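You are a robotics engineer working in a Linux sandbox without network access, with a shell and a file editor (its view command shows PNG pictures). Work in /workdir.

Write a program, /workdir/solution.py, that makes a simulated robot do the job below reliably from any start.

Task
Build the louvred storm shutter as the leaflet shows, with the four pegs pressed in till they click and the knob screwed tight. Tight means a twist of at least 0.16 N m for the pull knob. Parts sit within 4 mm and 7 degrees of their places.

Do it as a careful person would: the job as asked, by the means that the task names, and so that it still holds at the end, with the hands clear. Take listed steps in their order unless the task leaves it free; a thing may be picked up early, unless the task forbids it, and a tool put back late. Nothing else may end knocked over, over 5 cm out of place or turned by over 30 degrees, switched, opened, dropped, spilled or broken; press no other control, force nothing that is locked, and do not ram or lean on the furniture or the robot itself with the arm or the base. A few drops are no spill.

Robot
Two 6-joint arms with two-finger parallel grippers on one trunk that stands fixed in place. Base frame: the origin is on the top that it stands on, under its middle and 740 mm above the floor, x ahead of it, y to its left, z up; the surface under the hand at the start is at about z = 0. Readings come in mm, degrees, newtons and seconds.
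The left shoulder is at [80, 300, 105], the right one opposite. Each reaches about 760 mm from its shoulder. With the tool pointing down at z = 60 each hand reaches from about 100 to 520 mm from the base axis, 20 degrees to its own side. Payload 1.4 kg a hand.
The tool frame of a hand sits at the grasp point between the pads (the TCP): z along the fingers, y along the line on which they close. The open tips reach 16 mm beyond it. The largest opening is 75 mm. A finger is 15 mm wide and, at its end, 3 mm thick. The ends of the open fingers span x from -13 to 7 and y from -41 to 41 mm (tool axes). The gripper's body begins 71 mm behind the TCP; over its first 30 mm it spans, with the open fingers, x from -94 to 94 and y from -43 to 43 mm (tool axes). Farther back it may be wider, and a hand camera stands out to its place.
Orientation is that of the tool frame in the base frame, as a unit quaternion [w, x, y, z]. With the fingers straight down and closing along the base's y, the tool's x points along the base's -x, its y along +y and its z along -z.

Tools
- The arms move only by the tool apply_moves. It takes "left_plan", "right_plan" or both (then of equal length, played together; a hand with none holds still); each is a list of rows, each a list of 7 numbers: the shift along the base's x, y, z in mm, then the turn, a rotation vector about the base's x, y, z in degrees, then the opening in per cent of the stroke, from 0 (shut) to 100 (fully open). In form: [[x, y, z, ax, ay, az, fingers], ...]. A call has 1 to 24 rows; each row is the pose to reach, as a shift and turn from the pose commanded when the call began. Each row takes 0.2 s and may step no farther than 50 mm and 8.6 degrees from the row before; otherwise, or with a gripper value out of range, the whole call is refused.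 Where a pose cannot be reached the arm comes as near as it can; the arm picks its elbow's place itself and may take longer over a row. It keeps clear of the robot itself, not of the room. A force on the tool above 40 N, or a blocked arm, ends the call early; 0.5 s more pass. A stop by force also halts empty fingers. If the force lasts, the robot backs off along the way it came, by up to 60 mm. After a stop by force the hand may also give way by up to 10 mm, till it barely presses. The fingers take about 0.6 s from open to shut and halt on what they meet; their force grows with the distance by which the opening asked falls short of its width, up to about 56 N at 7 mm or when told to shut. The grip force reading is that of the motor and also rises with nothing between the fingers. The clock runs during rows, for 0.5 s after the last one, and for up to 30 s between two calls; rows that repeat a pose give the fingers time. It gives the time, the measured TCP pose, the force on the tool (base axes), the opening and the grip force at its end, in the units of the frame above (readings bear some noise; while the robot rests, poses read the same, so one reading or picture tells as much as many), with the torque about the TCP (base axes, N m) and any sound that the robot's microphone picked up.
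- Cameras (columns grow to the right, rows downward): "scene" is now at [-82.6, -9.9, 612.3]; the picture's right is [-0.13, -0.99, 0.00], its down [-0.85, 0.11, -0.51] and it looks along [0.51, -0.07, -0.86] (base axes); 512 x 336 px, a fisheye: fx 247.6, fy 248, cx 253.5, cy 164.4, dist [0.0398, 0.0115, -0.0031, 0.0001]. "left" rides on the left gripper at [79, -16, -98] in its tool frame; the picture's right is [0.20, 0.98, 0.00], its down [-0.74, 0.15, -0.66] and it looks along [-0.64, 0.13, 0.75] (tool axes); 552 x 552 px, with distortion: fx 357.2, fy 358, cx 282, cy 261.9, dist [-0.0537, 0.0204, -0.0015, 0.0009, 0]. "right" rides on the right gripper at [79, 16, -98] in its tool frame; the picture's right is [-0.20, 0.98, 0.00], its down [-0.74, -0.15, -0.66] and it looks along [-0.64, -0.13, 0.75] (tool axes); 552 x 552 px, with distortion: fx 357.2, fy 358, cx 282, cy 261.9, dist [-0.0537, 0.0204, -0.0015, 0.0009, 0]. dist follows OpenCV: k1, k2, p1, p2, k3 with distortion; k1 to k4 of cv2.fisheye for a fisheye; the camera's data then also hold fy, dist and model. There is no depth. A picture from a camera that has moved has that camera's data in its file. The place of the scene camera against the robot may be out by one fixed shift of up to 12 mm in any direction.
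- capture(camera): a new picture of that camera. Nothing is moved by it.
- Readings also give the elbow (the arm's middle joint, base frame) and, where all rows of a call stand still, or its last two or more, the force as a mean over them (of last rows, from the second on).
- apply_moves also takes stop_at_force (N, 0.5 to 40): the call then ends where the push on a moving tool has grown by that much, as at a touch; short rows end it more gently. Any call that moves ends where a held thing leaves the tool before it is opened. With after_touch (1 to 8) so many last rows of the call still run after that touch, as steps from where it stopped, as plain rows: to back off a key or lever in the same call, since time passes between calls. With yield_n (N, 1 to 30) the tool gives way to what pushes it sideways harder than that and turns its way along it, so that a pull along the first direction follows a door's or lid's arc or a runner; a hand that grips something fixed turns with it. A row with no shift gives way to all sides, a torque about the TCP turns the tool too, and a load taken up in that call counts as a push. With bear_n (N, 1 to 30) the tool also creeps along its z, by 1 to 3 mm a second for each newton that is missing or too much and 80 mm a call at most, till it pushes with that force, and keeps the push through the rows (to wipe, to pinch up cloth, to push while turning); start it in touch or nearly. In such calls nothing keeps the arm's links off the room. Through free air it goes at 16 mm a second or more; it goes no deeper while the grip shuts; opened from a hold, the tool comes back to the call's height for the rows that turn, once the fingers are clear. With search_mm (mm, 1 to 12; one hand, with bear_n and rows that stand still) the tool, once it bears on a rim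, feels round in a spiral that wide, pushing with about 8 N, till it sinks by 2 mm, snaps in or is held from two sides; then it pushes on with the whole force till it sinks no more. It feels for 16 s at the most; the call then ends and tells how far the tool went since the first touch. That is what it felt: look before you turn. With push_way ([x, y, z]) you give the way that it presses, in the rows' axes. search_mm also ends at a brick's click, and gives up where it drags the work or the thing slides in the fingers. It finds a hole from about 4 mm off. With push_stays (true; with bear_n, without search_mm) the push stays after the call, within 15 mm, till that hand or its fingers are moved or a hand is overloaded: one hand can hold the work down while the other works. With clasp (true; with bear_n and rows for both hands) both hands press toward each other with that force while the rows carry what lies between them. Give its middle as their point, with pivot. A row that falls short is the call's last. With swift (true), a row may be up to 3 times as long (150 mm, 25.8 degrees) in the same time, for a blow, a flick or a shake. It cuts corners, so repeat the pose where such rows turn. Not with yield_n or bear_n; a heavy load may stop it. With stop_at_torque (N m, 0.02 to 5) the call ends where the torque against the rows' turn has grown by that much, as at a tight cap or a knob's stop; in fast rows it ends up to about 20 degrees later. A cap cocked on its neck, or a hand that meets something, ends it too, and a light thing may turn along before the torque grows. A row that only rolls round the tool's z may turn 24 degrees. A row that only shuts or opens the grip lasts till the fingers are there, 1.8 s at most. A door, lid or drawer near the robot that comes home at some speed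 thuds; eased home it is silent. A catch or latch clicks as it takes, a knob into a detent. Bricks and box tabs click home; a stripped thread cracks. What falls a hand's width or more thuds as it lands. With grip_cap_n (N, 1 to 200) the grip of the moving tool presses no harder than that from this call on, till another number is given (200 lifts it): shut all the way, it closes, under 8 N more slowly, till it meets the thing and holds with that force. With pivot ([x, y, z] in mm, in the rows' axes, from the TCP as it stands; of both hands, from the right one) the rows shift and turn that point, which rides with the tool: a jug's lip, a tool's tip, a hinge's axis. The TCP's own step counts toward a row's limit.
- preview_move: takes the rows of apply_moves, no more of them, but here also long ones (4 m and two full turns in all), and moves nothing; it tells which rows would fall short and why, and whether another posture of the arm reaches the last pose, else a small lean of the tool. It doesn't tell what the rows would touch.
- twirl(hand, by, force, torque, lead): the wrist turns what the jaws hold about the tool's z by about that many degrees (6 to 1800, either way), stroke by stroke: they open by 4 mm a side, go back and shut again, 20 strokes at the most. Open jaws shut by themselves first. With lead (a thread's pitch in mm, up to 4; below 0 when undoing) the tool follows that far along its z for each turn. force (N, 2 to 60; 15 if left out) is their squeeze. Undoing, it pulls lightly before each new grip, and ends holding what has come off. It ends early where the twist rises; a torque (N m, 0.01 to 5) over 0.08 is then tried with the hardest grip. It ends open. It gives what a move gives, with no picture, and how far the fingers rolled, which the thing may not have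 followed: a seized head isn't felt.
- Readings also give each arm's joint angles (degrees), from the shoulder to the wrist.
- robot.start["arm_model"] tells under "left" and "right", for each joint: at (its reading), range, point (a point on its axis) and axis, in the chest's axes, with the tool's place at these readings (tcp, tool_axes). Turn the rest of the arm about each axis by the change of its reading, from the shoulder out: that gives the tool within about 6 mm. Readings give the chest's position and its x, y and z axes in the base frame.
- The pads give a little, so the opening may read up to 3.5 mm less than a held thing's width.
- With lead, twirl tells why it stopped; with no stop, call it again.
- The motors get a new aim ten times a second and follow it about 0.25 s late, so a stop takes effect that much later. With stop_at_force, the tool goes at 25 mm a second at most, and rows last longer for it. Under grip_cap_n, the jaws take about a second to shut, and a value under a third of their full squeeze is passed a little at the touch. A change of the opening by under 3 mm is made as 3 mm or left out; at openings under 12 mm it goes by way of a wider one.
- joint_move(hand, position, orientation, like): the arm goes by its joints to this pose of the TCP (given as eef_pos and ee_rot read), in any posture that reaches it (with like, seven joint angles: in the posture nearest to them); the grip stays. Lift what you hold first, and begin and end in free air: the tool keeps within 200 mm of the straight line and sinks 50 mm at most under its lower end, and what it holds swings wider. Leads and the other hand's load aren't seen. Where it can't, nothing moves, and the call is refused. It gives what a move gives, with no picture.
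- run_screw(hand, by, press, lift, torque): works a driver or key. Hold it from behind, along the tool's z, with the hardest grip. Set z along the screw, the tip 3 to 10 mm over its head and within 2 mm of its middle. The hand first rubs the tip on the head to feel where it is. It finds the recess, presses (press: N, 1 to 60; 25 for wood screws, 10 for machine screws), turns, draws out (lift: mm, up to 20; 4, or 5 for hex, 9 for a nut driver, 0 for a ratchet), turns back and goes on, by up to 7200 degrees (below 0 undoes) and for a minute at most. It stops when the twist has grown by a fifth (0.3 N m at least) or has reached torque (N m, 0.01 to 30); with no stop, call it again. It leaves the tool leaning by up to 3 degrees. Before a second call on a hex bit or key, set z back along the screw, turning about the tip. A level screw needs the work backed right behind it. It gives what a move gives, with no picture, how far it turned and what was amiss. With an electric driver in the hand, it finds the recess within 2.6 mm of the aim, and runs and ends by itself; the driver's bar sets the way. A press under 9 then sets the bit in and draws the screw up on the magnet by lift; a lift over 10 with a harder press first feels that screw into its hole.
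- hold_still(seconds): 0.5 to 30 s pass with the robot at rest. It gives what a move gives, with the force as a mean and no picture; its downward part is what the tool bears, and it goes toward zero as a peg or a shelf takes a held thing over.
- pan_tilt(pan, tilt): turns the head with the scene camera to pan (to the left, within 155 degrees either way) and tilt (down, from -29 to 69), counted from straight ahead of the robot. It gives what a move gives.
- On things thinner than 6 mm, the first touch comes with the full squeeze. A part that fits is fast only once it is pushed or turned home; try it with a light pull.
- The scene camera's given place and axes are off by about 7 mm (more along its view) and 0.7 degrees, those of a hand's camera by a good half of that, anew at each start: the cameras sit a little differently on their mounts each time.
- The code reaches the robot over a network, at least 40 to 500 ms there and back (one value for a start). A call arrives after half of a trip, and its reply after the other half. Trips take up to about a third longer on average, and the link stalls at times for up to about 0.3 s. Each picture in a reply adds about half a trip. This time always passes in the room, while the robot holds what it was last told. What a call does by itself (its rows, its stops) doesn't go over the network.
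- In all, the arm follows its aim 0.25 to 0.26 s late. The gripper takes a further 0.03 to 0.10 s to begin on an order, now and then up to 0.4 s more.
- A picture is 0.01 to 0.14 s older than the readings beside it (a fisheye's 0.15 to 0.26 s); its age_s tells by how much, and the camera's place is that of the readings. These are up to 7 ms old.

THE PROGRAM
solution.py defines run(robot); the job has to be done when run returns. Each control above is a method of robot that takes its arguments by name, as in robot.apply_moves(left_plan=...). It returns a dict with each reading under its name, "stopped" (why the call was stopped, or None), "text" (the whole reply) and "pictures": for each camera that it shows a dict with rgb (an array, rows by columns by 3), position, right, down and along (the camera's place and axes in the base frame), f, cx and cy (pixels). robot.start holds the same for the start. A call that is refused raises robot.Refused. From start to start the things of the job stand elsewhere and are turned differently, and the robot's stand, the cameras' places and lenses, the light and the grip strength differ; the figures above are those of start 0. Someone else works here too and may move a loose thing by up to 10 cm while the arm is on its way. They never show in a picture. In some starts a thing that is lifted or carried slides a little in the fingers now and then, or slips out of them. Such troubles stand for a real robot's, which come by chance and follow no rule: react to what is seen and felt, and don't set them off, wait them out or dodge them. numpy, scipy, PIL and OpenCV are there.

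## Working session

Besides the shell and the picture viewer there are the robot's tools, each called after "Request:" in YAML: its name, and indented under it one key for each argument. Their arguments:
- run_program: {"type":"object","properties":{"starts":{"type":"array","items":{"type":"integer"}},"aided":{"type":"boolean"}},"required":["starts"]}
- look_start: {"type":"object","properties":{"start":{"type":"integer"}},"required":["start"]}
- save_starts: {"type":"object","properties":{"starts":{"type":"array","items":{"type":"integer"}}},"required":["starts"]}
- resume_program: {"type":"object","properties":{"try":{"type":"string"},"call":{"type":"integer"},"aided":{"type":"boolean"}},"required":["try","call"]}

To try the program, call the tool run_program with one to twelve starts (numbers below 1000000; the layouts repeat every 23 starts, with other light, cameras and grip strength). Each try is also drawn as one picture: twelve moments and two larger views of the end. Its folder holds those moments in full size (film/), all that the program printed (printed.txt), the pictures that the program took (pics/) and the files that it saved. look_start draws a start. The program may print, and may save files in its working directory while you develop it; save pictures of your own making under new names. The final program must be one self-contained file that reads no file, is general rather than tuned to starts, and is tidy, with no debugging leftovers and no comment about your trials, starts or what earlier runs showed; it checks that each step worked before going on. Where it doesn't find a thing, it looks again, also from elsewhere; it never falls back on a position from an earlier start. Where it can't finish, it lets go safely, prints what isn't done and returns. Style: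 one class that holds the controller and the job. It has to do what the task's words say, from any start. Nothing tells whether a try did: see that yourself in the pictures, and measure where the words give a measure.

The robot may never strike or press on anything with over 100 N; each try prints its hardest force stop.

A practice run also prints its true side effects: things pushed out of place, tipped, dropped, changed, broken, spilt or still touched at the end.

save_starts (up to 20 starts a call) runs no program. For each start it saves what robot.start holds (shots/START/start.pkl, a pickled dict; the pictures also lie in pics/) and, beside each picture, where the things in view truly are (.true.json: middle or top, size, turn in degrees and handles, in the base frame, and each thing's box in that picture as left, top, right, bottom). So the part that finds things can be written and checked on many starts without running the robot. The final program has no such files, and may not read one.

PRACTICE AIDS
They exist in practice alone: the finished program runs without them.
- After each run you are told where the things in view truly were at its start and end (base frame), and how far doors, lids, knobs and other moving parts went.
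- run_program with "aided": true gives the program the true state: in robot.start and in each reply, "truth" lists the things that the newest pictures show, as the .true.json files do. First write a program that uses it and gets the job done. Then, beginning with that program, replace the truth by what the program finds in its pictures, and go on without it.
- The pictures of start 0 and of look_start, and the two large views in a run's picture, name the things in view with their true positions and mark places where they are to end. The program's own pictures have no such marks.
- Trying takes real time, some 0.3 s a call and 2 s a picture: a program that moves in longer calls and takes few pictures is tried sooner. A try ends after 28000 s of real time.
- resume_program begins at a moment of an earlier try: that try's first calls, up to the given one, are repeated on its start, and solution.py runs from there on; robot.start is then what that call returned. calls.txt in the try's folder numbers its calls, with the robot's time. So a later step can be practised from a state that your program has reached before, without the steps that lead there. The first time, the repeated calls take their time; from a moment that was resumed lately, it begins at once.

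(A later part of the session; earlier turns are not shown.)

Request:
run_program:
  starts: [35,36,37,38,39,40,41,42,43,44,45]
  aided: true

```text
start 35: the program crashed; ended at 31 s after 16 calls; force stops 0; side effects: none; picture: runs/017_start35/film.png
truly, at the start (base frame, mm): louvre slat middle [376.0, 482.0, 29.0], turned -79.0 degrees; louvre slat middle [382.0, 451.0, 29.0], turned -79.0 degrees; louvre slat middle [388.0, 421.0, 29.0], turned -79.0 degrees; louvre slat middle [394.0, 390.0, 29.0], turned -79.0 degrees; louvre slat middle [399.0, 360.0, 29.0], turned -79.0 degrees; louvre slat middle [405.0, 329.0, 29.0], turned -79.0 degrees; louvre slat middle [411.0, 299.0, 29.0], turned -79.0 degrees; cover strip middle [338.0, -208.0, 20.0], turned 0.0 degrees; cover strip middle [338.0, -262.0, 20.0], turned 0.0 degrees; shutter peg middle [565.0, -306.0, 8.0], turned -106.0 degrees; shutter peg middle [545.0, -237.0, 8.0], turned 46.0 degrees; shutter peg middle [519.0, -131.0, 8.0], turned 69.0 degrees; shutter peg middle [48.0, -143.0, 8.0], turned -112.0 degrees; pull knob middle [350.0, -469.0, 14.0], turned 147.0 degrees; slat holder middle [394.0, 390.0, 11.0], turned -79.0 degrees; bead rest middle [338.0, -235.0, 7.0], turned -90.0 degrees
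truly, at the end (base frame, mm): louvre slat middle [376.0, 482.0, 29.0], turned -79.0 degrees; louvre slat middle [382.0, 451.0, 29.0], turned -79.0 degrees; louvre slat middle [388.0, 421.0, 29.0], turned -79.0 degrees; louvre slat middle [394.0, 390.0, 29.0], turned -79.0 degrees; louvre slat middle [399.0, 360.0, 29.0], turned -79.0 degrees; louvre slat middle [405.0, 329.0, 29.0], turned -79.0 degrees; louvre slat middle [411.0, 299.0, 29.0], turned -79.0 degrees; cover strip middle [338.0, -208.0, 20.0], turned 0.0 degrees; cover strip middle [338.0, -262.0, 20.0], turned 0.0 degrees; shutter peg middle [48.0, -143.0, 8.0], turned -112.0 degrees; pull knob middle [350.0, -469.0, 14.0], turned 147.0 degrees
Traceback (most recent call last):
  File "solution.py", line 1226, in run
    for arm in d.arms: d.follow(arm, [np.array([0, -50, 62, -30, 90, 0.])])
                       ~~~~~~~~^^^^^^^^^^^^^^^^^^^^^^^^^^^^^^^^^^^^^^^^^^^^
  File "solution.py", line 736, in follow
    reply = self.sweep(arm, aims, pace)
  File "solution.py", line 725, in sweep
    return self.play(arm, np.column_stack([np.interp(at, progress, column) for column in fine.T]), **options)
           ~~~~~~~~~^^^^^^^^^^^^^^^^^^^^^^^^^^^^^^^^^^^^^^^^^^^^^^^^^^^^^^^^^^^^^^^^^^^^^^^^^^^^^^^^^^^^^^^^^
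  File "solution.py", line 1156, in play
    try: return super().play(arm, aims, **o)
                ~~~~~~~~~~~~^^^^^^^^^^^^^^^^
  File "solution.py", line 712, in play
    raise Setback(f"the {arm.hand} arm was stopped: {reply['stopped'] or 'out of reach'}")
<run_path>.Setback: the left arm was stopped: out of reach

start 36: the program crashed; ended at 13 s after 5 calls; force stops 0; side effects: none; picture: runs/017_start36/film.png
truly, at the start (base frame, mm): louvre slat middle [237.0, 293.0, 29.0], turned -89.0 degrees; louvre slat middle [237.0, 262.0, 29.0], turned -89.0 degrees; louvre slat middle [238.0, 231.0, 29.0], turned -89.0 degrees; louvre slat middle [239.0, 200.0, 29.0], turned -89.0 degrees; louvre slat middle [239.0, 169.0, 29.0], turned -89.0 degrees; louvre slat middle [240.0, 138.0, 29.0], turned -89.0 degrees; louvre slat middle [240.0, 107.0, 29.0], turned -89.0 degrees; cover strip middle [291.0, -418.0, 20.0], turned -4.0 degrees; cover strip middle [310.0, -675.0, 6.0], turned 17.0 degrees; shutter peg middle [80.0, -427.0, 8.0], turned 153.0 degrees; shutter peg middle [489.0, -188.0, 8.0], turned -23.0 degrees; shutter peg middle [506.0, -298.0, 8.0], turned 54.0 degrees; pull knob middle [473.0, -363.0, 14.0], turned -109.0 degrees; shutter frame middle [313.0, -160.0, 30.0], turned -90.0 degrees; slat holder middle [239.0, 200.0, 11.0], turned -89.0 degrees; bead rest middle [289.0, -445.0, 7.0], turned -94.0 degrees
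truly, at the end (base frame, mm): louvre slat middle [237.0, 293.0, 29.0], turned -89.0 degrees; louvre slat middle [237.0, 262.0, 29.0], turned -89.0 degrees; louvre slat middle [238.0, 231.0, 29.0], turned -89.0 degrees; louvre slat middle [239.0, 200.0, 29.0], turned -89.0 degrees; louvre slat middle [239.0, 169.0, 29.0], turned -89.0 degrees; louvre slat middle [240.0, 138.0, 29.0], turned -89.0 degrees; louvre slat middle [240.0, 107.0, 29.0], turned -89.0 degrees; cover strip middle [291.0, -418.0, 20.0], turned -4.0 degrees; cover strip middle [310.0, -675.0, 6.0], turned 17.0 degrees; shutter peg middle [622.0, -477.0, 8.0], turned -133.0 degrees; shutter peg middle [489.0, -188.0, 8.0], turned -23.0 degrees; shutter peg middle [506.0, -298.0, 8.0], turned 54.0 degrees; pull knob middle [473.0, -363.0, 14.0], turned -109.0 degrees
Traceback (most recent call last):
  File "solution.py", line 1222, in run
    d.reset_aim(arm); d.follow(arm, [arm.q - [0, 25, 0, 0, 0, 0], np.array([0, -50, 62, 48, 90, 0.])])
                      ~~~~~~~~^^^^^^^^^^^^^^^^^^^^^^^^^^^^^^^^^^^^^^^^^^^^^^^^^^^^^^^^^^^^^^^^^^^^^^^^
  File "solution.py", line 736, in follow
    reply = self.sweep(arm, aims, pace)
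  File "solution.py", line 725, in sweep
    return self.play(arm, np.column_stack([np.interp(at, progress, column) for column in fine.T]), **options)
           ~~~~~~~~~^^^^^^^^^^^^^^^^^^^^^^^^^^^^^^^^^^^^^^^^^^^^^^^^^^^^^^^^^^^^^^^^^^^^^^^^^^^^^^^^^^^^^^^^^
  File "solution.py", line 1156, in play
    try: return super().play(arm, aims, **o)
                ~~~~~~~~~~~~^^^^^^^^^^^^^^^^
  File "solution.py", line 712, in play
    raise Setback(f"the {arm.hand} arm was stopped: {reply['stopped'] or 'out of reach'}")
<run_path>.Setback: the right arm was stopped: out of reach

start 37: the program crashed; ended at 30 s after 16 calls; force stops 0; side effects: none; picture: runs/017_start37/film.png
truly, at the start (base frame, mm): louvre slat middle [285.0, 158.0, 29.0], turned -96.0 degrees; louvre slat middle [282.0, 127.0, 29.0], turned -96.0 degrees; louvre slat middle [279.0, 96.0, 29.0], turned -96.0 degrees; louvre slat middle [276.0, 65.0, 29.0], turned -96.0 degrees; louvre slat middle [273.0, 34.0, 29.0], turned -96.0 degrees; louvre slat middle [270.0, 4.0, 29.0], turned -96.0 degrees; louvre slat middle [267.0, -27.0, 29.0], turned -96.0 degrees; cover strip middle [179.0, -477.0, 6.0], turned 178.0 degrees; cover strip middle [317.0, -570.0, 20.0], turned 3.0 degrees; shutter peg middle [71.0, -542.0, 8.0], turned 134.0 degrees; pull knob middle [474.0, -361.0, 14.0], turned -65.0 degrees; shutter frame middle [313.0, -260.0, 30.0], turned -90.0 degrees; leaflet middle [623.0, -169.0, 133.0], turned -93.0 degrees; slat holder middle [276.0, 65.0, 11.0], turned -96.0 degrees; bead rest middle [315.0, -543.0, 7.0], turned -87.0 degrees; paint tin middle [738.0, 290.0, 53.0], turned -80.0 degrees
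truly, at the end (base frame, mm): louvre slat middle [285.0, 158.0, 29.0], turned -96.0 degrees; louvre slat middle [282.0, 127.0, 29.0], turned -96.0 degrees; louvre slat middle [279.0, 96.0, 29.0], turned -96.0 degrees; louvre slat middle [276.0, 65.0, 29.0], turned -96.0 degrees; louvre slat middle [273.0, 34.0, 29.0], turned -96.0 degrees; louvre slat middle [270.0, 4.0, 29.0], turned -96.0 degrees; louvre slat middle [267.0, -27.0, 29.0], turned -96.0 degrees; cover strip middle [179.0, -477.0, 6.0], turned 178.0 degrees; cover strip middle [317.0, -570.0, 20.0], turned 3.0 degrees; shutter peg middle [71.0, -542.0, 8.0], turned 134.0 degrees; pull knob middle [474.0, -361.0, 14.0], turned -65.0 degrees
Traceback (most recent call last):
  File "solution.py", line 1226, in run
    for arm in d.arms: d.follow(arm, [np.array([0, -50, 62, -30, 90, 0.])])
                       ~~~~~~~~^^^^^^^^^^^^^^^^^^^^^^^^^^^^^^^^^^^^^^^^^^^^
  File "solution.py", line 736, in follow
    reply = self.sweep(arm, aims, pace)
  File "solution.py", line 725, in sweep
    return self.play(arm, np.column_stack([np.interp(at, progress, column) for column in fine.T]), **options)
           ~~~~~~~~~^^^^^^^^^^^^^^^^^^^^^^^^^^^^^^^^^^^^^^^^^^^^^^^^^^^^^^^^^^^^^^^^^^^^^^^^^^^^^^^^^^^^^^^^^
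  File "solution.py", line 1156, in play
    try: return super().play(arm, aims, **o)
                ~~~~~~~~~~~~^^^^^^^^^^^^^^^^
  File "solution.py", line 712, in play
    raise Setback(f"the {arm.hand} arm was stopped: {reply['stopped'] or 'out of reach'}")
<run_path>.Setback: the left arm was stopped: out of reach

start 38: the program crashed; ended at 30 s after 16 calls; force stops 0; side effects: none; picture: runs/017_start38/film.png
truly, at the start (base frame, mm): louvre slat middle [284.0, 224.0, 29.0], turned -110.0 degrees; louvre slat middle [274.0, 195.0, 29.0], turned -110.0 degrees; louvre slat middle [263.0, 166.0, 29.0], turned -110.0 degrees; louvre slat middle [252.0, 137.0, 29.0], turned -110.0 degrees; louvre slat middle [241.0, 108.0, 29.0], turned -110.0 degrees; louvre slat middle [231.0, 79.0, 29.0], turned -110.0 degrees; louvre slat middle [220.0, 50.0, 29.0], turned -110.0 degrees; cover strip middle [143.0, -438.0, 17.0], turned 4.0 degrees; cover strip middle [288.0, -512.0, 20.0], turned 0.0 degrees; shutter peg middle [93.0, -503.0, 8.0], turned -123.0 degrees; shutter peg middle [523.0, -481.0, 8.0], turned 16.0 degrees; shutter peg middle [191.0, -700.0, 8.0], turned 175.0 degrees; shutter peg middle [439.0, -434.0, 8.0], turned 29.0 degrees; leaflet middle [538.0, -179.0, 133.0], turned -91.0 degrees; shutter frame middle [263.0, -210.0, 30.0], turned -90.0 degrees; slat holder middle [252.0, 137.0, 11.0], turned -110.0 degrees
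truly, at the end (base frame, mm): louvre slat middle [284.0, 224.0, 29.0], turned -110.0 degrees; louvre slat middle [274.0, 195.0, 29.0], turned -110.0 degrees; louvre slat middle [263.0, 166.0, 29.0], turned -110.0 degrees; louvre slat middle [252.0, 137.0, 29.0], turned -110.0 degrees; louvre slat middle [241.0, 108.0, 29.0], turned -110.0 degrees; louvre slat middle [231.0, 79.0, 29.0], turned -110.0 degrees; louvre slat middle [220.0, 50.0, 29.0], turned -110.0 degrees; cover strip middle [143.0, -438.0, 17.0], turned 4.0 degrees; cover strip middle [288.0, -512.0, 20.0], turned 0.0 degrees; shutter peg middle [93.0, -503.0, 8.0], turned -123.0 degrees; pull knob middle [454.0, -574.0, 14.0], turned -50.0 degrees
Traceback (most recent call last):
  File "solution.py", line 1226, in run
    for arm in d.arms: d.follow(arm, [np.array([0, -50, 62, -30, 90, 0.])])
                       ~~~~~~~~^^^^^^^^^^^^^^^^^^^^^^^^^^^^^^^^^^^^^^^^^^^^
  File "solution.py", line 736, in follow
    reply = self.sweep(arm, aims, pace)
  File "solution.py", line 725, in sweep
    return self.play(arm, np.column_stack([np.interp(at, progress, column) for column in fine.T]), **options)
           ~~~~~~~~~^^^^^^^^^^^^^^^^^^^^^^^^^^^^^^^^^^^^^^^^^^^^^^^^^^^^^^^^^^^^^^^^^^^^^^^^^^^^^^^^^^^^^^^^^
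  File "solution.py", line 1156, in play
    try: return super().play(arm, aims, **o)
                ~~~~~~~~~~~~^^^^^^^^^^^^^^^^
  File "solution.py", line 712, in play
    raise Setback(f"the {arm.hand} arm was stopped: {reply['stopped'] or 'out of reach'}")
<run_path>.Setback: the left arm was stopped: out of reach

start 39: the program crashed; ended at 32 s after 16 calls; force stops 0; side effects: none; picture: runs/017_start39/film.png
truly, at the start (base frame, mm): louvre slat middle [369.0, 521.0, 29.0], turned -114.0 degrees; louvre slat middle [356.0, 492.0, 29.0], turned -114.0 degrees; louvre slat middle [344.0, 464.0, 29.0], turned -114.0 degrees; louvre slat middle [331.0, 436.0, 29.0], turned -114.0 degrees; louvre slat middle [318.0, 407.0, 29.0], turned -114.0 degrees; louvre slat middle [306.0, 379.0, 29.0], turned -114.0 degrees; louvre slat middle [293.0, 351.0, 29.0], turned -114.0 degrees; cover strip middle [286.0, -169.0, 20.0], turned -3.0 degrees; cover strip middle [283.0, -223.0, 20.0], turned -3.0 degrees; shutter peg middle [495.0, -276.0, 8.0], turned -51.0 degrees; shutter peg middle [432.0, -320.0, 8.0], turned -15.0 degrees; shutter peg middle [468.0, -95.0, 8.0], turned 154.0 degrees; pull knob middle [487.0, -390.0, 14.0], turned 19.0 degrees; peg block middle [293.0, -295.0, 11.0], turned -90.0 degrees; bead rest middle [285.0, -196.0, 7.0], turned -93.0 degrees; slat holder middle [331.0, 436.0, 11.0], turned -114.0 degrees
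truly, at the end (base frame, mm): louvre slat middle [369.0, 521.0, 29.0], turned -114.0 degrees; louvre slat middle [356.0, 492.0, 29.0], turned -114.0 degrees; louvre slat middle [344.0, 464.0, 29.0], turned -114.0 degrees; louvre slat middle [331.0, 436.0, 29.0], turned -114.0 degrees; louvre slat middle [318.0, 407.0, 29.0], turned -114.0 degrees; louvre slat middle [306.0, 379.0, 29.0], turned -114.0 degrees; louvre slat middle [293.0, 351.0, 29.0], turned -114.0 degrees; cover strip middle [286.0, -169.0, 20.0], turned -3.0 degrees; cover strip middle [283.0, -223.0, 20.0], turned -3.0 degrees; shutter peg middle [468.0, -95.0, 8.0], turned 154.0 degrees; pull knob middle [487.0, -390.0, 14.0], turned 19.0 degrees
Traceback (most recent call last):
  File "solution.py", line 1226, in run
    for arm in d.arms: d.follow(arm, [np.array([0, -50, 62, -30, 90, 0.])])
                       ~~~~~~~~^^^^^^^^^^^^^^^^^^^^^^^^^^^^^^^^^^^^^^^^^^^^
  File "solution.py", line 736, in follow
    reply = self.sweep(arm, aims, pace)
  File "solution.py", line 725, in sweep
    return self.play(arm, np.column_stack([np.interp(at, progress, column) for column in fine.T]), **options)
           ~~~~~~~~~^^^^^^^^^^^^^^^^^^^^^^^^^^^^^^^^^^^^^^^^^^^^^^^^^^^^^^^^^^^^^^^^^^^^^^^^^^^^^^^^^^^^^^^^^
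  File "solution.py", line 1156, in play
    try: return super().play(arm, aims, **o)
                ~~~~~~~~~~~~^^^^^^^^^^^^^^^^
  File "solution.py", line 712, in play
    raise Setback(f"the {arm.hand} arm was stopped: {reply['stopped'] or 'out of reach'}")
<run_path>.Setback: the left arm was stopped: out of reach

start 40: the program crashed; ended at 31 s after 16 calls; force stops 0; side effects: none; picture: runs/017_start40/film.png
truly, at the start (base frame, mm): louvre slat middle [354.0, 288.0, 29.0], turned -54.0 degrees; louvre slat middle [372.0, 263.0, 29.0], turned -54.0 degrees; louvre slat middle [390.0, 238.0, 29.0], turned -54.0 degrees; louvre slat middle [408.0, 212.0, 29.0], turned -54.0 degrees; louvre slat middle [426.0, 187.0, 29.0], turned -54.0 degrees; louvre slat middle [444.0, 162.0, 29.0], turned -54.0 degrees; louvre slat middle [462.0, 137.0, 29.0], turned -54.0 degrees; cover strip middle [294.0, -398.0, 20.0], turned -5.0 degrees; cover strip middle [259.0, -468.0, 20.0], turned 177.0 degrees; shutter peg middle [112.0, -525.0, 8.0], turned 63.0 degrees; shutter peg middle [444.0, -478.0, 8.0], turned -174.0 degrees; shutter peg middle [476.0, -556.0, 8.0], turned -41.0 degrees; shutter peg middle [467.0, -242.0, 8.0], turned -28.0 degrees; pull knob middle [312.0, -655.0, 14.0], turned 90.0 degrees; slat holder middle [408.0, 212.0, 11.0], turned -54.0 degrees; shutter frame middle [313.0, -160.0, 30.0], turned -90.0 degrees
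truly, at the end (base frame, mm): louvre slat middle [354.0, 288.0, 29.0], turned -54.0 degrees; louvre slat middle [372.0, 263.0, 29.0], turned -54.0 degrees; louvre slat middle [390.0, 238.0, 29.0], turned -54.0 degrees; louvre slat middle [408.0, 212.0, 29.0], turned -54.0 degrees; louvre slat middle [426.0, 187.0, 29.0], turned -54.0 degrees; louvre slat middle [444.0, 162.0, 29.0], turned -54.0 degrees; louvre slat middle [462.0, 137.0, 29.0], turned -54.0 degrees; cover strip middle [294.0, -398.0, 20.0], turned -5.0 degrees; cover strip middle [259.0, -468.0, 20.0], turned 177.0 degrees; shutter peg middle [112.0, -525.0, 8.0], turned 63.0 degrees; pull knob middle [312.0, -655.0, 14.0], turned 90.0 degrees
Traceback (most recent call last):
  File "solution.py", line 1226, in run
    for arm in d.arms: d.follow(arm, [np.array([0, -50, 62, -30, 90, 0.])])
                       ~~~~~~~~^^^^^^^^^^^^^^^^^^^^^^^^^^^^^^^^^^^^^^^^^^^^
  File "solution.py", line 736, in follow
    reply = self.sweep(arm, aims, pace)
  File "solution.py", line 725, in sweep
    return self.play(arm, np.column_stack([np.interp(at, progress, column) for column in fine.T]), **options)
           ~~~~~~~~~^^^^^^^^^^^^^^^^^^^^^^^^^^^^^^^^^^^^^^^^^^^^^^^^^^^^^^^^^^^^^^^^^^^^^^^^^^^^^^^^^^^^^^^^^
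  File "solution.py", line 1156, in play
    try: return super().play(arm, aims, **o)
                ~~~~~~~~~~~~^^^^^^^^^^^^^^^^
  File "solution.py", line 712, in play
    raise Setback(f"the {arm.hand} arm was stopped: {reply['stopped'] or 'out of reach'}")
<run_path>.Setback: the left arm was stopped: out of reach

start 41: the program crashed; ended at 6 s after 2 calls; force stops 0; side effects: none; picture: runs/017_start41/film.png
truly, at the start (base frame, mm): louvre slat middle [215.0, 189.0, 29.0], turned -90.0 degrees; louvre slat middle [215.0, 158.0, 29.0], turned -90.0 degrees; louvre slat middle [215.0, 127.0, 29.0], turned -90.0 degrees; louvre slat middle [215.0, 96.0, 29.0], turned -90.0 degrees; louvre slat middle [215.0, 65.0, 29.0], turned -90.0 degrees; louvre slat middle [215.0, 34.0, 29.0], turned -90.0 degrees; louvre slat middle [215.0, 3.0, 29.0], turned -90.0 degrees; cover strip middle [320.0, -477.0, 14.0], turned 179.0 degrees; cover strip middle [590.0, -597.0, 6.0], turned 84.0 degrees; shutter peg middle [184.0, -574.0, 8.0], turned 123.0 degrees; shutter peg middle [227.0, -736.0, 8.0], turned 34.0 degrees; shutter peg middle [484.0, -425.0, 8.0], turned 58.0 degrees; pull knob middle [51.0, -536.0, 14.0], turned 81.0 degrees; shutter frame middle [313.0, -260.0, 30.0], turned -90.0 degrees; bead rest middle [360.0, -536.0, 7.0], turned -85.0 degrees; slat holder middle [215.0, 96.0, 11.0], turned -90.0 degrees
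truly, at the end (base frame, mm): louvre slat middle [215.0, 189.0, 29.0], turned -90.0 degrees; louvre slat middle [215.0, 158.0, 29.0], turned -90.0 degrees; louvre slat middle [215.0, 127.0, 29.0], turned -90.0 degrees; louvre slat middle [215.0, 96.0, 29.0], turned -90.0 degrees; louvre slat middle [215.0, 65.0, 29.0], turned -90.0 degrees; louvre slat middle [215.0, 34.0, 29.0], turned -90.0 degrees; louvre slat middle [215.0, 3.0, 29.0], turned -90.0 degrees; cover strip middle [320.0, -477.0, 14.0], turned 179.0 degrees; cover strip middle [590.0, -597.0, 6.0], turned 84.0 degrees; shutter peg middle [184.0, -574.0, 8.0], turned 123.0 degrees; shutter peg middle [227.0, -736.0, 8.0], turned 34.0 degrees; shutter peg middle [484.0, -425.0, 8.0], turned 58.0 degrees; pull knob middle [51.0, -536.0, 14.0], turned 81.0 degrees; shutter frame middle [313.0, -260.0, 30.0], turned -90.0 degrees; bead rest middle [360.0, -536.0, 7.0], turned -85.0 degrees; leaflet middle [691.0, -208.0, 133.0], turned -89.0 degrees
Traceback (most recent call last):
  File "solution.py", line 1222, in run
    d.reset_aim(arm); d.follow(arm, [arm.q - [0, 25, 0, 0, 0, 0], np.array([0, -50, 62, 48, 90, 0.])])
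                      ~~~~~~~~^^^^^^^^^^^^^^^^^^^^^^^^^^^^^^^^^^^^^^^^^^^^^^^^^^^^^^^^^^^^^^^^^^^^^^^^
  File "solution.py", line 736, in follow
    reply = self.sweep(arm, aims, pace)
  File "solution.py", line 725, in sweep
    return self.play(arm, np.column_stack([np.interp(at, progress, column) for column in fine.T]), **options)
           ~~~~~~~~~^^^^^^^^^^^^^^^^^^^^^^^^^^^^^^^^^^^^^^^^^^^^^^^^^^^^^^^^^^^^^^^^^^^^^^^^^^^^^^^^^^^^^^^^^
  File "solution.py", line 1156, in play
    try: return super().play(arm, aims, **o)
                ~~~~~~~~~~~~^^^^^^^^^^^^^^^^
  File "solution.py", line 712, in play
    raise Setback(f"the {arm.hand} arm was stopped: {reply['stopped'] or 'out of reach'}")
<run_path>.Setback: the left arm was stopped: out of reach

start 42: the program crashed; ended at 14 s after 5 calls; force stops 0; side effects: none; picture: runs/017_start42/film.png
truly, at the start (base frame, mm): louvre slat middle [159.0, 156.0, 29.0], turned -78.0 degrees; louvre slat middle [166.0, 125.0, 29.0], turned -78.0 degrees; louvre slat middle [172.0, 95.0, 29.0], turned -78.0 degrees; louvre slat middle [178.0, 65.0, 29.0], turned -78.0 degrees; louvre slat middle [185.0, 34.0, 29.0], turned -78.0 degrees; louvre slat middle [191.0, 4.0, 29.0], turned -78.0 degrees; louvre slat middle [198.0, -26.0, 29.0], turned -78.0 degrees; cover strip middle [297.0, -502.0, 20.0], turned 173.0 degrees; cover strip middle [338.0, -562.0, 20.0], turned 0.0 degrees; shutter peg middle [81.0, -633.0, 8.0], turned -47.0 degrees; shutter peg middle [150.0, -575.0, 8.0], turned -136.0 degrees; shutter peg middle [484.0, -629.0, 8.0], turned -73.0 degrees; pull knob middle [538.0, -596.0, 14.0], turned -79.0 degrees; peg block middle [293.0, -645.0, 11.0], turned -90.0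 degrees; bead rest middle [338.0, -535.0, 7.0], turned -90.0 degrees; slat holder middle [178.0, 65.0, 11.0], turned -78.0 degrees
truly, at the end (base frame, mm): louvre slat middle [159.0, 156.0, 29.0], turned -78.0 degrees; louvre slat middle [166.0, 125.0, 29.0], turned -78.0 degrees; louvre slat middle [172.0, 95.0, 29.0], turned -78.0 degrees; louvre slat middle [178.0, 65.0, 29.0], turned -78.0 degrees; louvre slat middle [185.0, 34.0, 29.0], turned -78.0 degrees; louvre slat middle [191.0, 4.0, 29.0], turned -78.0 degrees; louvre slat middle [198.0, -26.0, 29.0], turned -78.0 degrees; cover strip middle [297.0, -502.0, 20.0], turned 173.0 degrees; cover strip middle [338.0, -562.0, 20.0], turned 0.0 degrees; shutter peg middle [81.0, -633.0, 8.0], turned -47.0 degrees; shutter peg middle [150.0, -575.0, 8.0], turned -136.0 degrees; pull knob middle [538.0, -596.0, 14.0], turned -79.0 degrees
Traceback (most recent call last):
  File "solution.py", line 1222, in run
    d.reset_aim(arm); d.follow(arm, [arm.q - [0, 25, 0, 0, 0, 0], np.array([0, -50, 62, 48, 90, 0.])])
                      ~~~~~~~~^^^^^^^^^^^^^^^^^^^^^^^^^^^^^^^^^^^^^^^^^^^^^^^^^^^^^^^^^^^^^^^^^^^^^^^^
  File "solution.py", line 736, in follow
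    reply = self.sweep(arm, aims, pace)
  File "solution.py", line 725, in sweep
    return self.play(arm, np.column_stack([np.interp(at, progress, column) for column in fine.T]), **options)
           ~~~~~~~~~^^^^^^^^^^^^^^^^^^^^^^^^^^^^^^^^^^^^^^^^^^^^^^^^^^^^^^^^^^^^^^^^^^^^^^^^^^^^^^^^^^^^^^^^^
  File "solution.py", line 1156, in play
    try: return super().play(arm, aims, **o)
                ~~~~~~~~~~~~^^^^^^^^^^^^^^^^
  File "solution.py", line 712, in play
    raise Setback(f"the {arm.hand} arm was stopped: {reply['stopped'] or 'out of reach'}")
<run_path>.Setback: the right arm was stopped: out of reach

start 43: the program crashed; ended at 30 s after 16 calls; force stops 0; side effects: none; picture: runs/017_start43/film.png
truly, at the start (base frame, mm): louvre slat middle [209.0, 464.0, 29.0], turned -67.0 degrees; louvre slat middle [221.0, 435.0, 29.0], turned -67.0 degrees; louvre slat middle [233.0, 407.0, 29.0], turned -67.0 degrees; louvre slat middle [245.0, 378.0, 29.0], turned -67.0 degrees; louvre slat middle [257.0, 349.0, 29.0], turned -67.0 degrees; louvre slat middle [269.0, 321.0, 29.0], turned -67.0 degrees; louvre slat middle [281.0, 292.0, 29.0], turned -67.0 degrees; cover strip middle [271.0, -211.0, 20.0], turned -3.0 degrees; cover strip middle [269.0, -265.0, 20.0], turned -3.0 degrees; shutter peg middle [274.0, -417.0, 8.0], turned -62.0 degrees; shutter peg middle [145.0, -93.0, 8.0], turned -105.0 degrees; shutter peg middle [103.0, -433.0, 8.0], turned -162.0 degrees; peg block middle [293.0, -345.0, 11.0], turned -90.0 degrees; bead rest middle [270.0, -238.0, 7.0], turned -93.0 degrees; slat holder middle [245.0, 378.0, 11.0], turned -67.0 degrees; shutter frame middle [313.0, 40.0, 30.0], turned -90.0 degrees
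truly, at the end (base frame, mm): louvre slat middle [209.0, 464.0, 29.0], turned -67.0 degrees; louvre slat middle [221.0, 435.0, 29.0], turned -67.0 degrees; louvre slat middle [233.0, 407.0, 29.0], turned -67.0 degrees; louvre slat middle [245.0, 378.0, 29.0], turned -67.0 degrees; louvre slat middle [257.0, 349.0, 29.0], turned -67.0 degrees; louvre slat middle [269.0, 321.0, 29.0], turned -67.0 degrees; louvre slat middle [281.0, 292.0, 29.0], turned -67.0 degrees; cover strip middle [271.0, -211.0, 20.0], turned -3.0 degrees; cover strip middle [269.0, -265.0, 20.0], turned -3.0 degrees; shutter peg middle [145.0, -93.0, 8.0], turned -105.0 degrees; shutter peg middle [103.0, -433.0, 8.0], turned -162.0 degrees; pull knob middle [292.0, -458.0, 14.0], turned 91.0 degrees
Traceback (most recent call last):
  File "solution.py", line 1226, in run
    for arm in d.arms: d.follow(arm, [np.array([0, -50, 62, -30, 90, 0.])])
                       ~~~~~~~~^^^^^^^^^^^^^^^^^^^^^^^^^^^^^^^^^^^^^^^^^^^^
  File "solution.py", line 736, in follow
    reply = self.sweep(arm, aims, pace)
  File "solution.py", line 725, in sweep
    return self.play(arm, np.column_stack([np.interp(at, progress, column) for column in fine.T]), **options)
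           ~~~~~~~~~^^^^^^^^^^^^^^^^^^^^^^^^^^^^^^^^^^^^^^^^^^^^^^^^^^^^^^^^^^^^^^^^^^^^^^^^^^^^^^^^^^^^^^^^^
  File "solution.py", line 1156, in play
    try: return super().play(arm, aims, **o)
                ~~~~~~~~~~~~^^^^^^^^^^^^^^^^
  File "solution.py", line 712, in play
    raise Setback(f"the {arm.hand} arm was stopped: {reply['stopped'] or 'out of reach'}")
<run_path>.Setback: the left arm was stopped: out of reach

start 44: the program crashed; ended at 5 s after 2 calls; force stops 0; side effects: none; picture: runs/017_start44/film.png
truly, at the start (base frame, mm): louvre slat middle [256.0, 147.0, 29.0], turned -129.0 degrees; louvre slat middle [237.0, 123.0, 29.0], turned -129.0 degrees; louvre slat middle [217.0, 99.0, 29.0], turned -129.0 degrees; louvre slat middle [198.0, 75.0, 29.0], turned -129.0 degrees; louvre slat middle [178.0, 51.0, 29.0], turned -129.0 degrees; louvre slat middle [159.0, 27.0, 29.0], turned -129.0 degrees; louvre slat middle [139.0, 3.0, 29.0], turned -129.0 degrees; cover strip middle [433.0, -571.0, 20.0], turned -179.0 degrees; cover strip middle [236.0, -772.0, 6.0], turned -151.0 degrees; shutter peg middle [119.0, -571.0, 8.0], turned -125.0 degrees; shutter peg middle [446.0, -665.0, 8.0], turned -137.0 degrees; pull knob middle [538.0, -427.0, 14.0], turned -160.0 degrees; peg block middle [293.0, -645.0, 11.0], turned -90.0 degrees; bead rest middle [338.0, -535.0, 7.0], turned -89.0 degrees; slat holder middle [198.0, 75.0, 11.0], turned -129.0 degrees; paint tin middle [738.0, 290.0, 53.0], turned -80.0 degrees
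truly, at the end (base frame, mm): louvre slat middle [256.0, 147.0, 29.0], turned -129.0 degrees; louvre slat middle [237.0, 123.0, 29.0], turned -129.0 degrees; louvre slat middle [217.0, 99.0, 29.0], turned -129.0 degrees; louvre slat middle [198.0, 75.0, 29.0], turned -129.0 degrees; louvre slat middle [178.0, 51.0, 29.0], turned -129.0 degrees; louvre slat middle [159.0, 27.0, 29.0], turned -129.0 degrees; louvre slat middle [139.0, 3.0, 29.0], turned -129.0 degrees; cover strip middle [433.0, -571.0, 20.0], turned -179.0 degrees; cover strip middle [236.0, -772.0, 6.0], turned -151.0 degrees; shutter peg middle [119.0, -571.0, 8.0], turned -125.0 degrees; shutter peg middle [446.0, -665.0, 8.0], turned -137.0 degrees; pull knob middle [538.0, -427.0, 14.0], turned -160.0 degrees; peg block middle [293.0, -645.0, 11.0], turned -90.0 degrees; bead rest middle [338.0, -535.0, 7.0], turned -89.0 degrees; shutter frame middle [313.0, -260.0, 30.0], turned -90.0 degrees
Traceback (most recent call last):
  File "solution.py", line 1222, in run
    d.reset_aim(arm); d.follow(arm, [arm.q - [0, 25, 0, 0, 0, 0], np.array([0, -50, 62, 48, 90, 0.])])
                      ~~~~~~~~^^^^^^^^^^^^^^^^^^^^^^^^^^^^^^^^^^^^^^^^^^^^^^^^^^^^^^^^^^^^^^^^^^^^^^^^
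  File "solution.py", line 736, in follow
    reply = self.sweep(arm, aims, pace)
  File "solution.py", line 725, in sweep
    return self.play(arm, np.column_stack([np.interp(at, progress, column) for column in fine.T]), **options)
           ~~~~~~~~~^^^^^^^^^^^^^^^^^^^^^^^^^^^^^^^^^^^^^^^^^^^^^^^^^^^^^^^^^^^^^^^^^^^^^^^^^^^^^^^^^^^^^^^^^
  File "solution.py", line 1156, in play
    try: return super().play(arm, aims, **o)
                ~~~~~~~~~~~~^^^^^^^^^^^^^^^^
  File "solution.py", line 712, in play
    raise Setback(f"the {arm.hand} arm was stopped: {reply['stopped'] or 'out of reach'}")
<run_path>.Setback: the left arm was stopped: out of reach

start 45: the program crashed; ended at 30 s after 16 calls; force stops 0; side effects: none; picture: runs/017_start45/film.png
truly, at the start (base frame, mm): louvre slat middle [347.0, 382.0, 29.0], turned -65.0 degrees; louvre slat middle [360.0, 354.0, 29.0], turned -65.0 degrees; louvre slat middle [373.0, 325.0, 29.0], turned -65.0 degrees; louvre slat middle [386.0, 297.0, 29.0], turned -65.0 degrees; louvre slat middle [399.0, 269.0, 29.0], turned -65.0 degrees; louvre slat middle [412.0, 241.0, 29.0], turned -65.0 degrees; louvre slat middle [425.0, 213.0, 29.0], turned -65.0 degrees; cover strip middle [298.0, -281.0, 18.0], turned 173.0 degrees; cover strip middle [338.0, -362.0, 20.0], turned 0.0 degrees; shutter peg middle [424.0, -569.0, 8.0], turned -175.0 degrees; shutter peg middle [555.0, -390.0, 8.0], turned -141.0 degrees; pull knob middle [614.0, -411.0, 14.0], turned -43.0 degrees; slat holder middle [386.0, 297.0, 11.0], turned -65.0 degrees; peg block middle [293.0, -445.0, 11.0], turned -90.0 degrees; bead rest middle [338.0, -335.0, 7.0], turned -90.0 degrees; shutter frame middle [313.0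, -60.0, 30.0], turned -90.0 degrees
truly, at the end (base frame, mm): louvre slat middle [347.0, 382.0, 29.0], turned -65.0 degrees; louvre slat middle [360.0, 354.0, 29.0], turned -65.0 degrees; louvre slat middle [373.0, 325.0, 29.0], turned -65.0 degrees; louvre slat middle [386.0, 297.0, 29.0], turned -65.0 degrees; louvre slat middle [399.0, 269.0, 29.0], turned -65.0 degrees; louvre slat middle [412.0, 241.0, 29.0], turned -65.0 degrees; louvre slat middle [425.0, 213.0, 29.0], turned -65.0 degrees; cover strip middle [298.0, -281.0, 18.0], turned 173.0 degrees; cover strip middle [338.0, -362.0, 20.0], turned 0.0 degrees; pull knob middle [614.0, -411.0, 14.0], turned -43.0 degrees
Traceback (most recent call last):
  File "solution.py", line 1226, in run
    for arm in d.arms: d.follow(arm, [np.array([0, -50, 62, -30, 90, 0.])])
                       ~~~~~~~~^^^^^^^^^^^^^^^^^^^^^^^^^^^^^^^^^^^^^^^^^^^^
  File "solution.py", line 736, in follow
    reply = self.sweep(arm, aims, pace)
  File "solution.py", line 725, in sweep
    return self.play(arm, np.column_stack([np.interp(at, progress, column) for column in fine.T]), **options)
           ~~~~~~~~~^^^^^^^^^^^^^^^^^^^^^^^^^^^^^^^^^^^^^^^^^^^^^^^^^^^^^^^^^^^^^^^^^^^^^^^^^^^^^^^^^^^^^^^^^
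  File "solution.py", line 1156, in play
    try: return super().play(arm, aims, **o)
                ~~~~~~~~~~~~^^^^^^^^^^^^^^^^
  File "solution.py", line 712, in play
    raise Setback(f"the {arm.hand} arm was stopped: {reply['stopped'] or 'out of reach'}")
<run_path>.Setback: the left arm was stopped: out of reach
```

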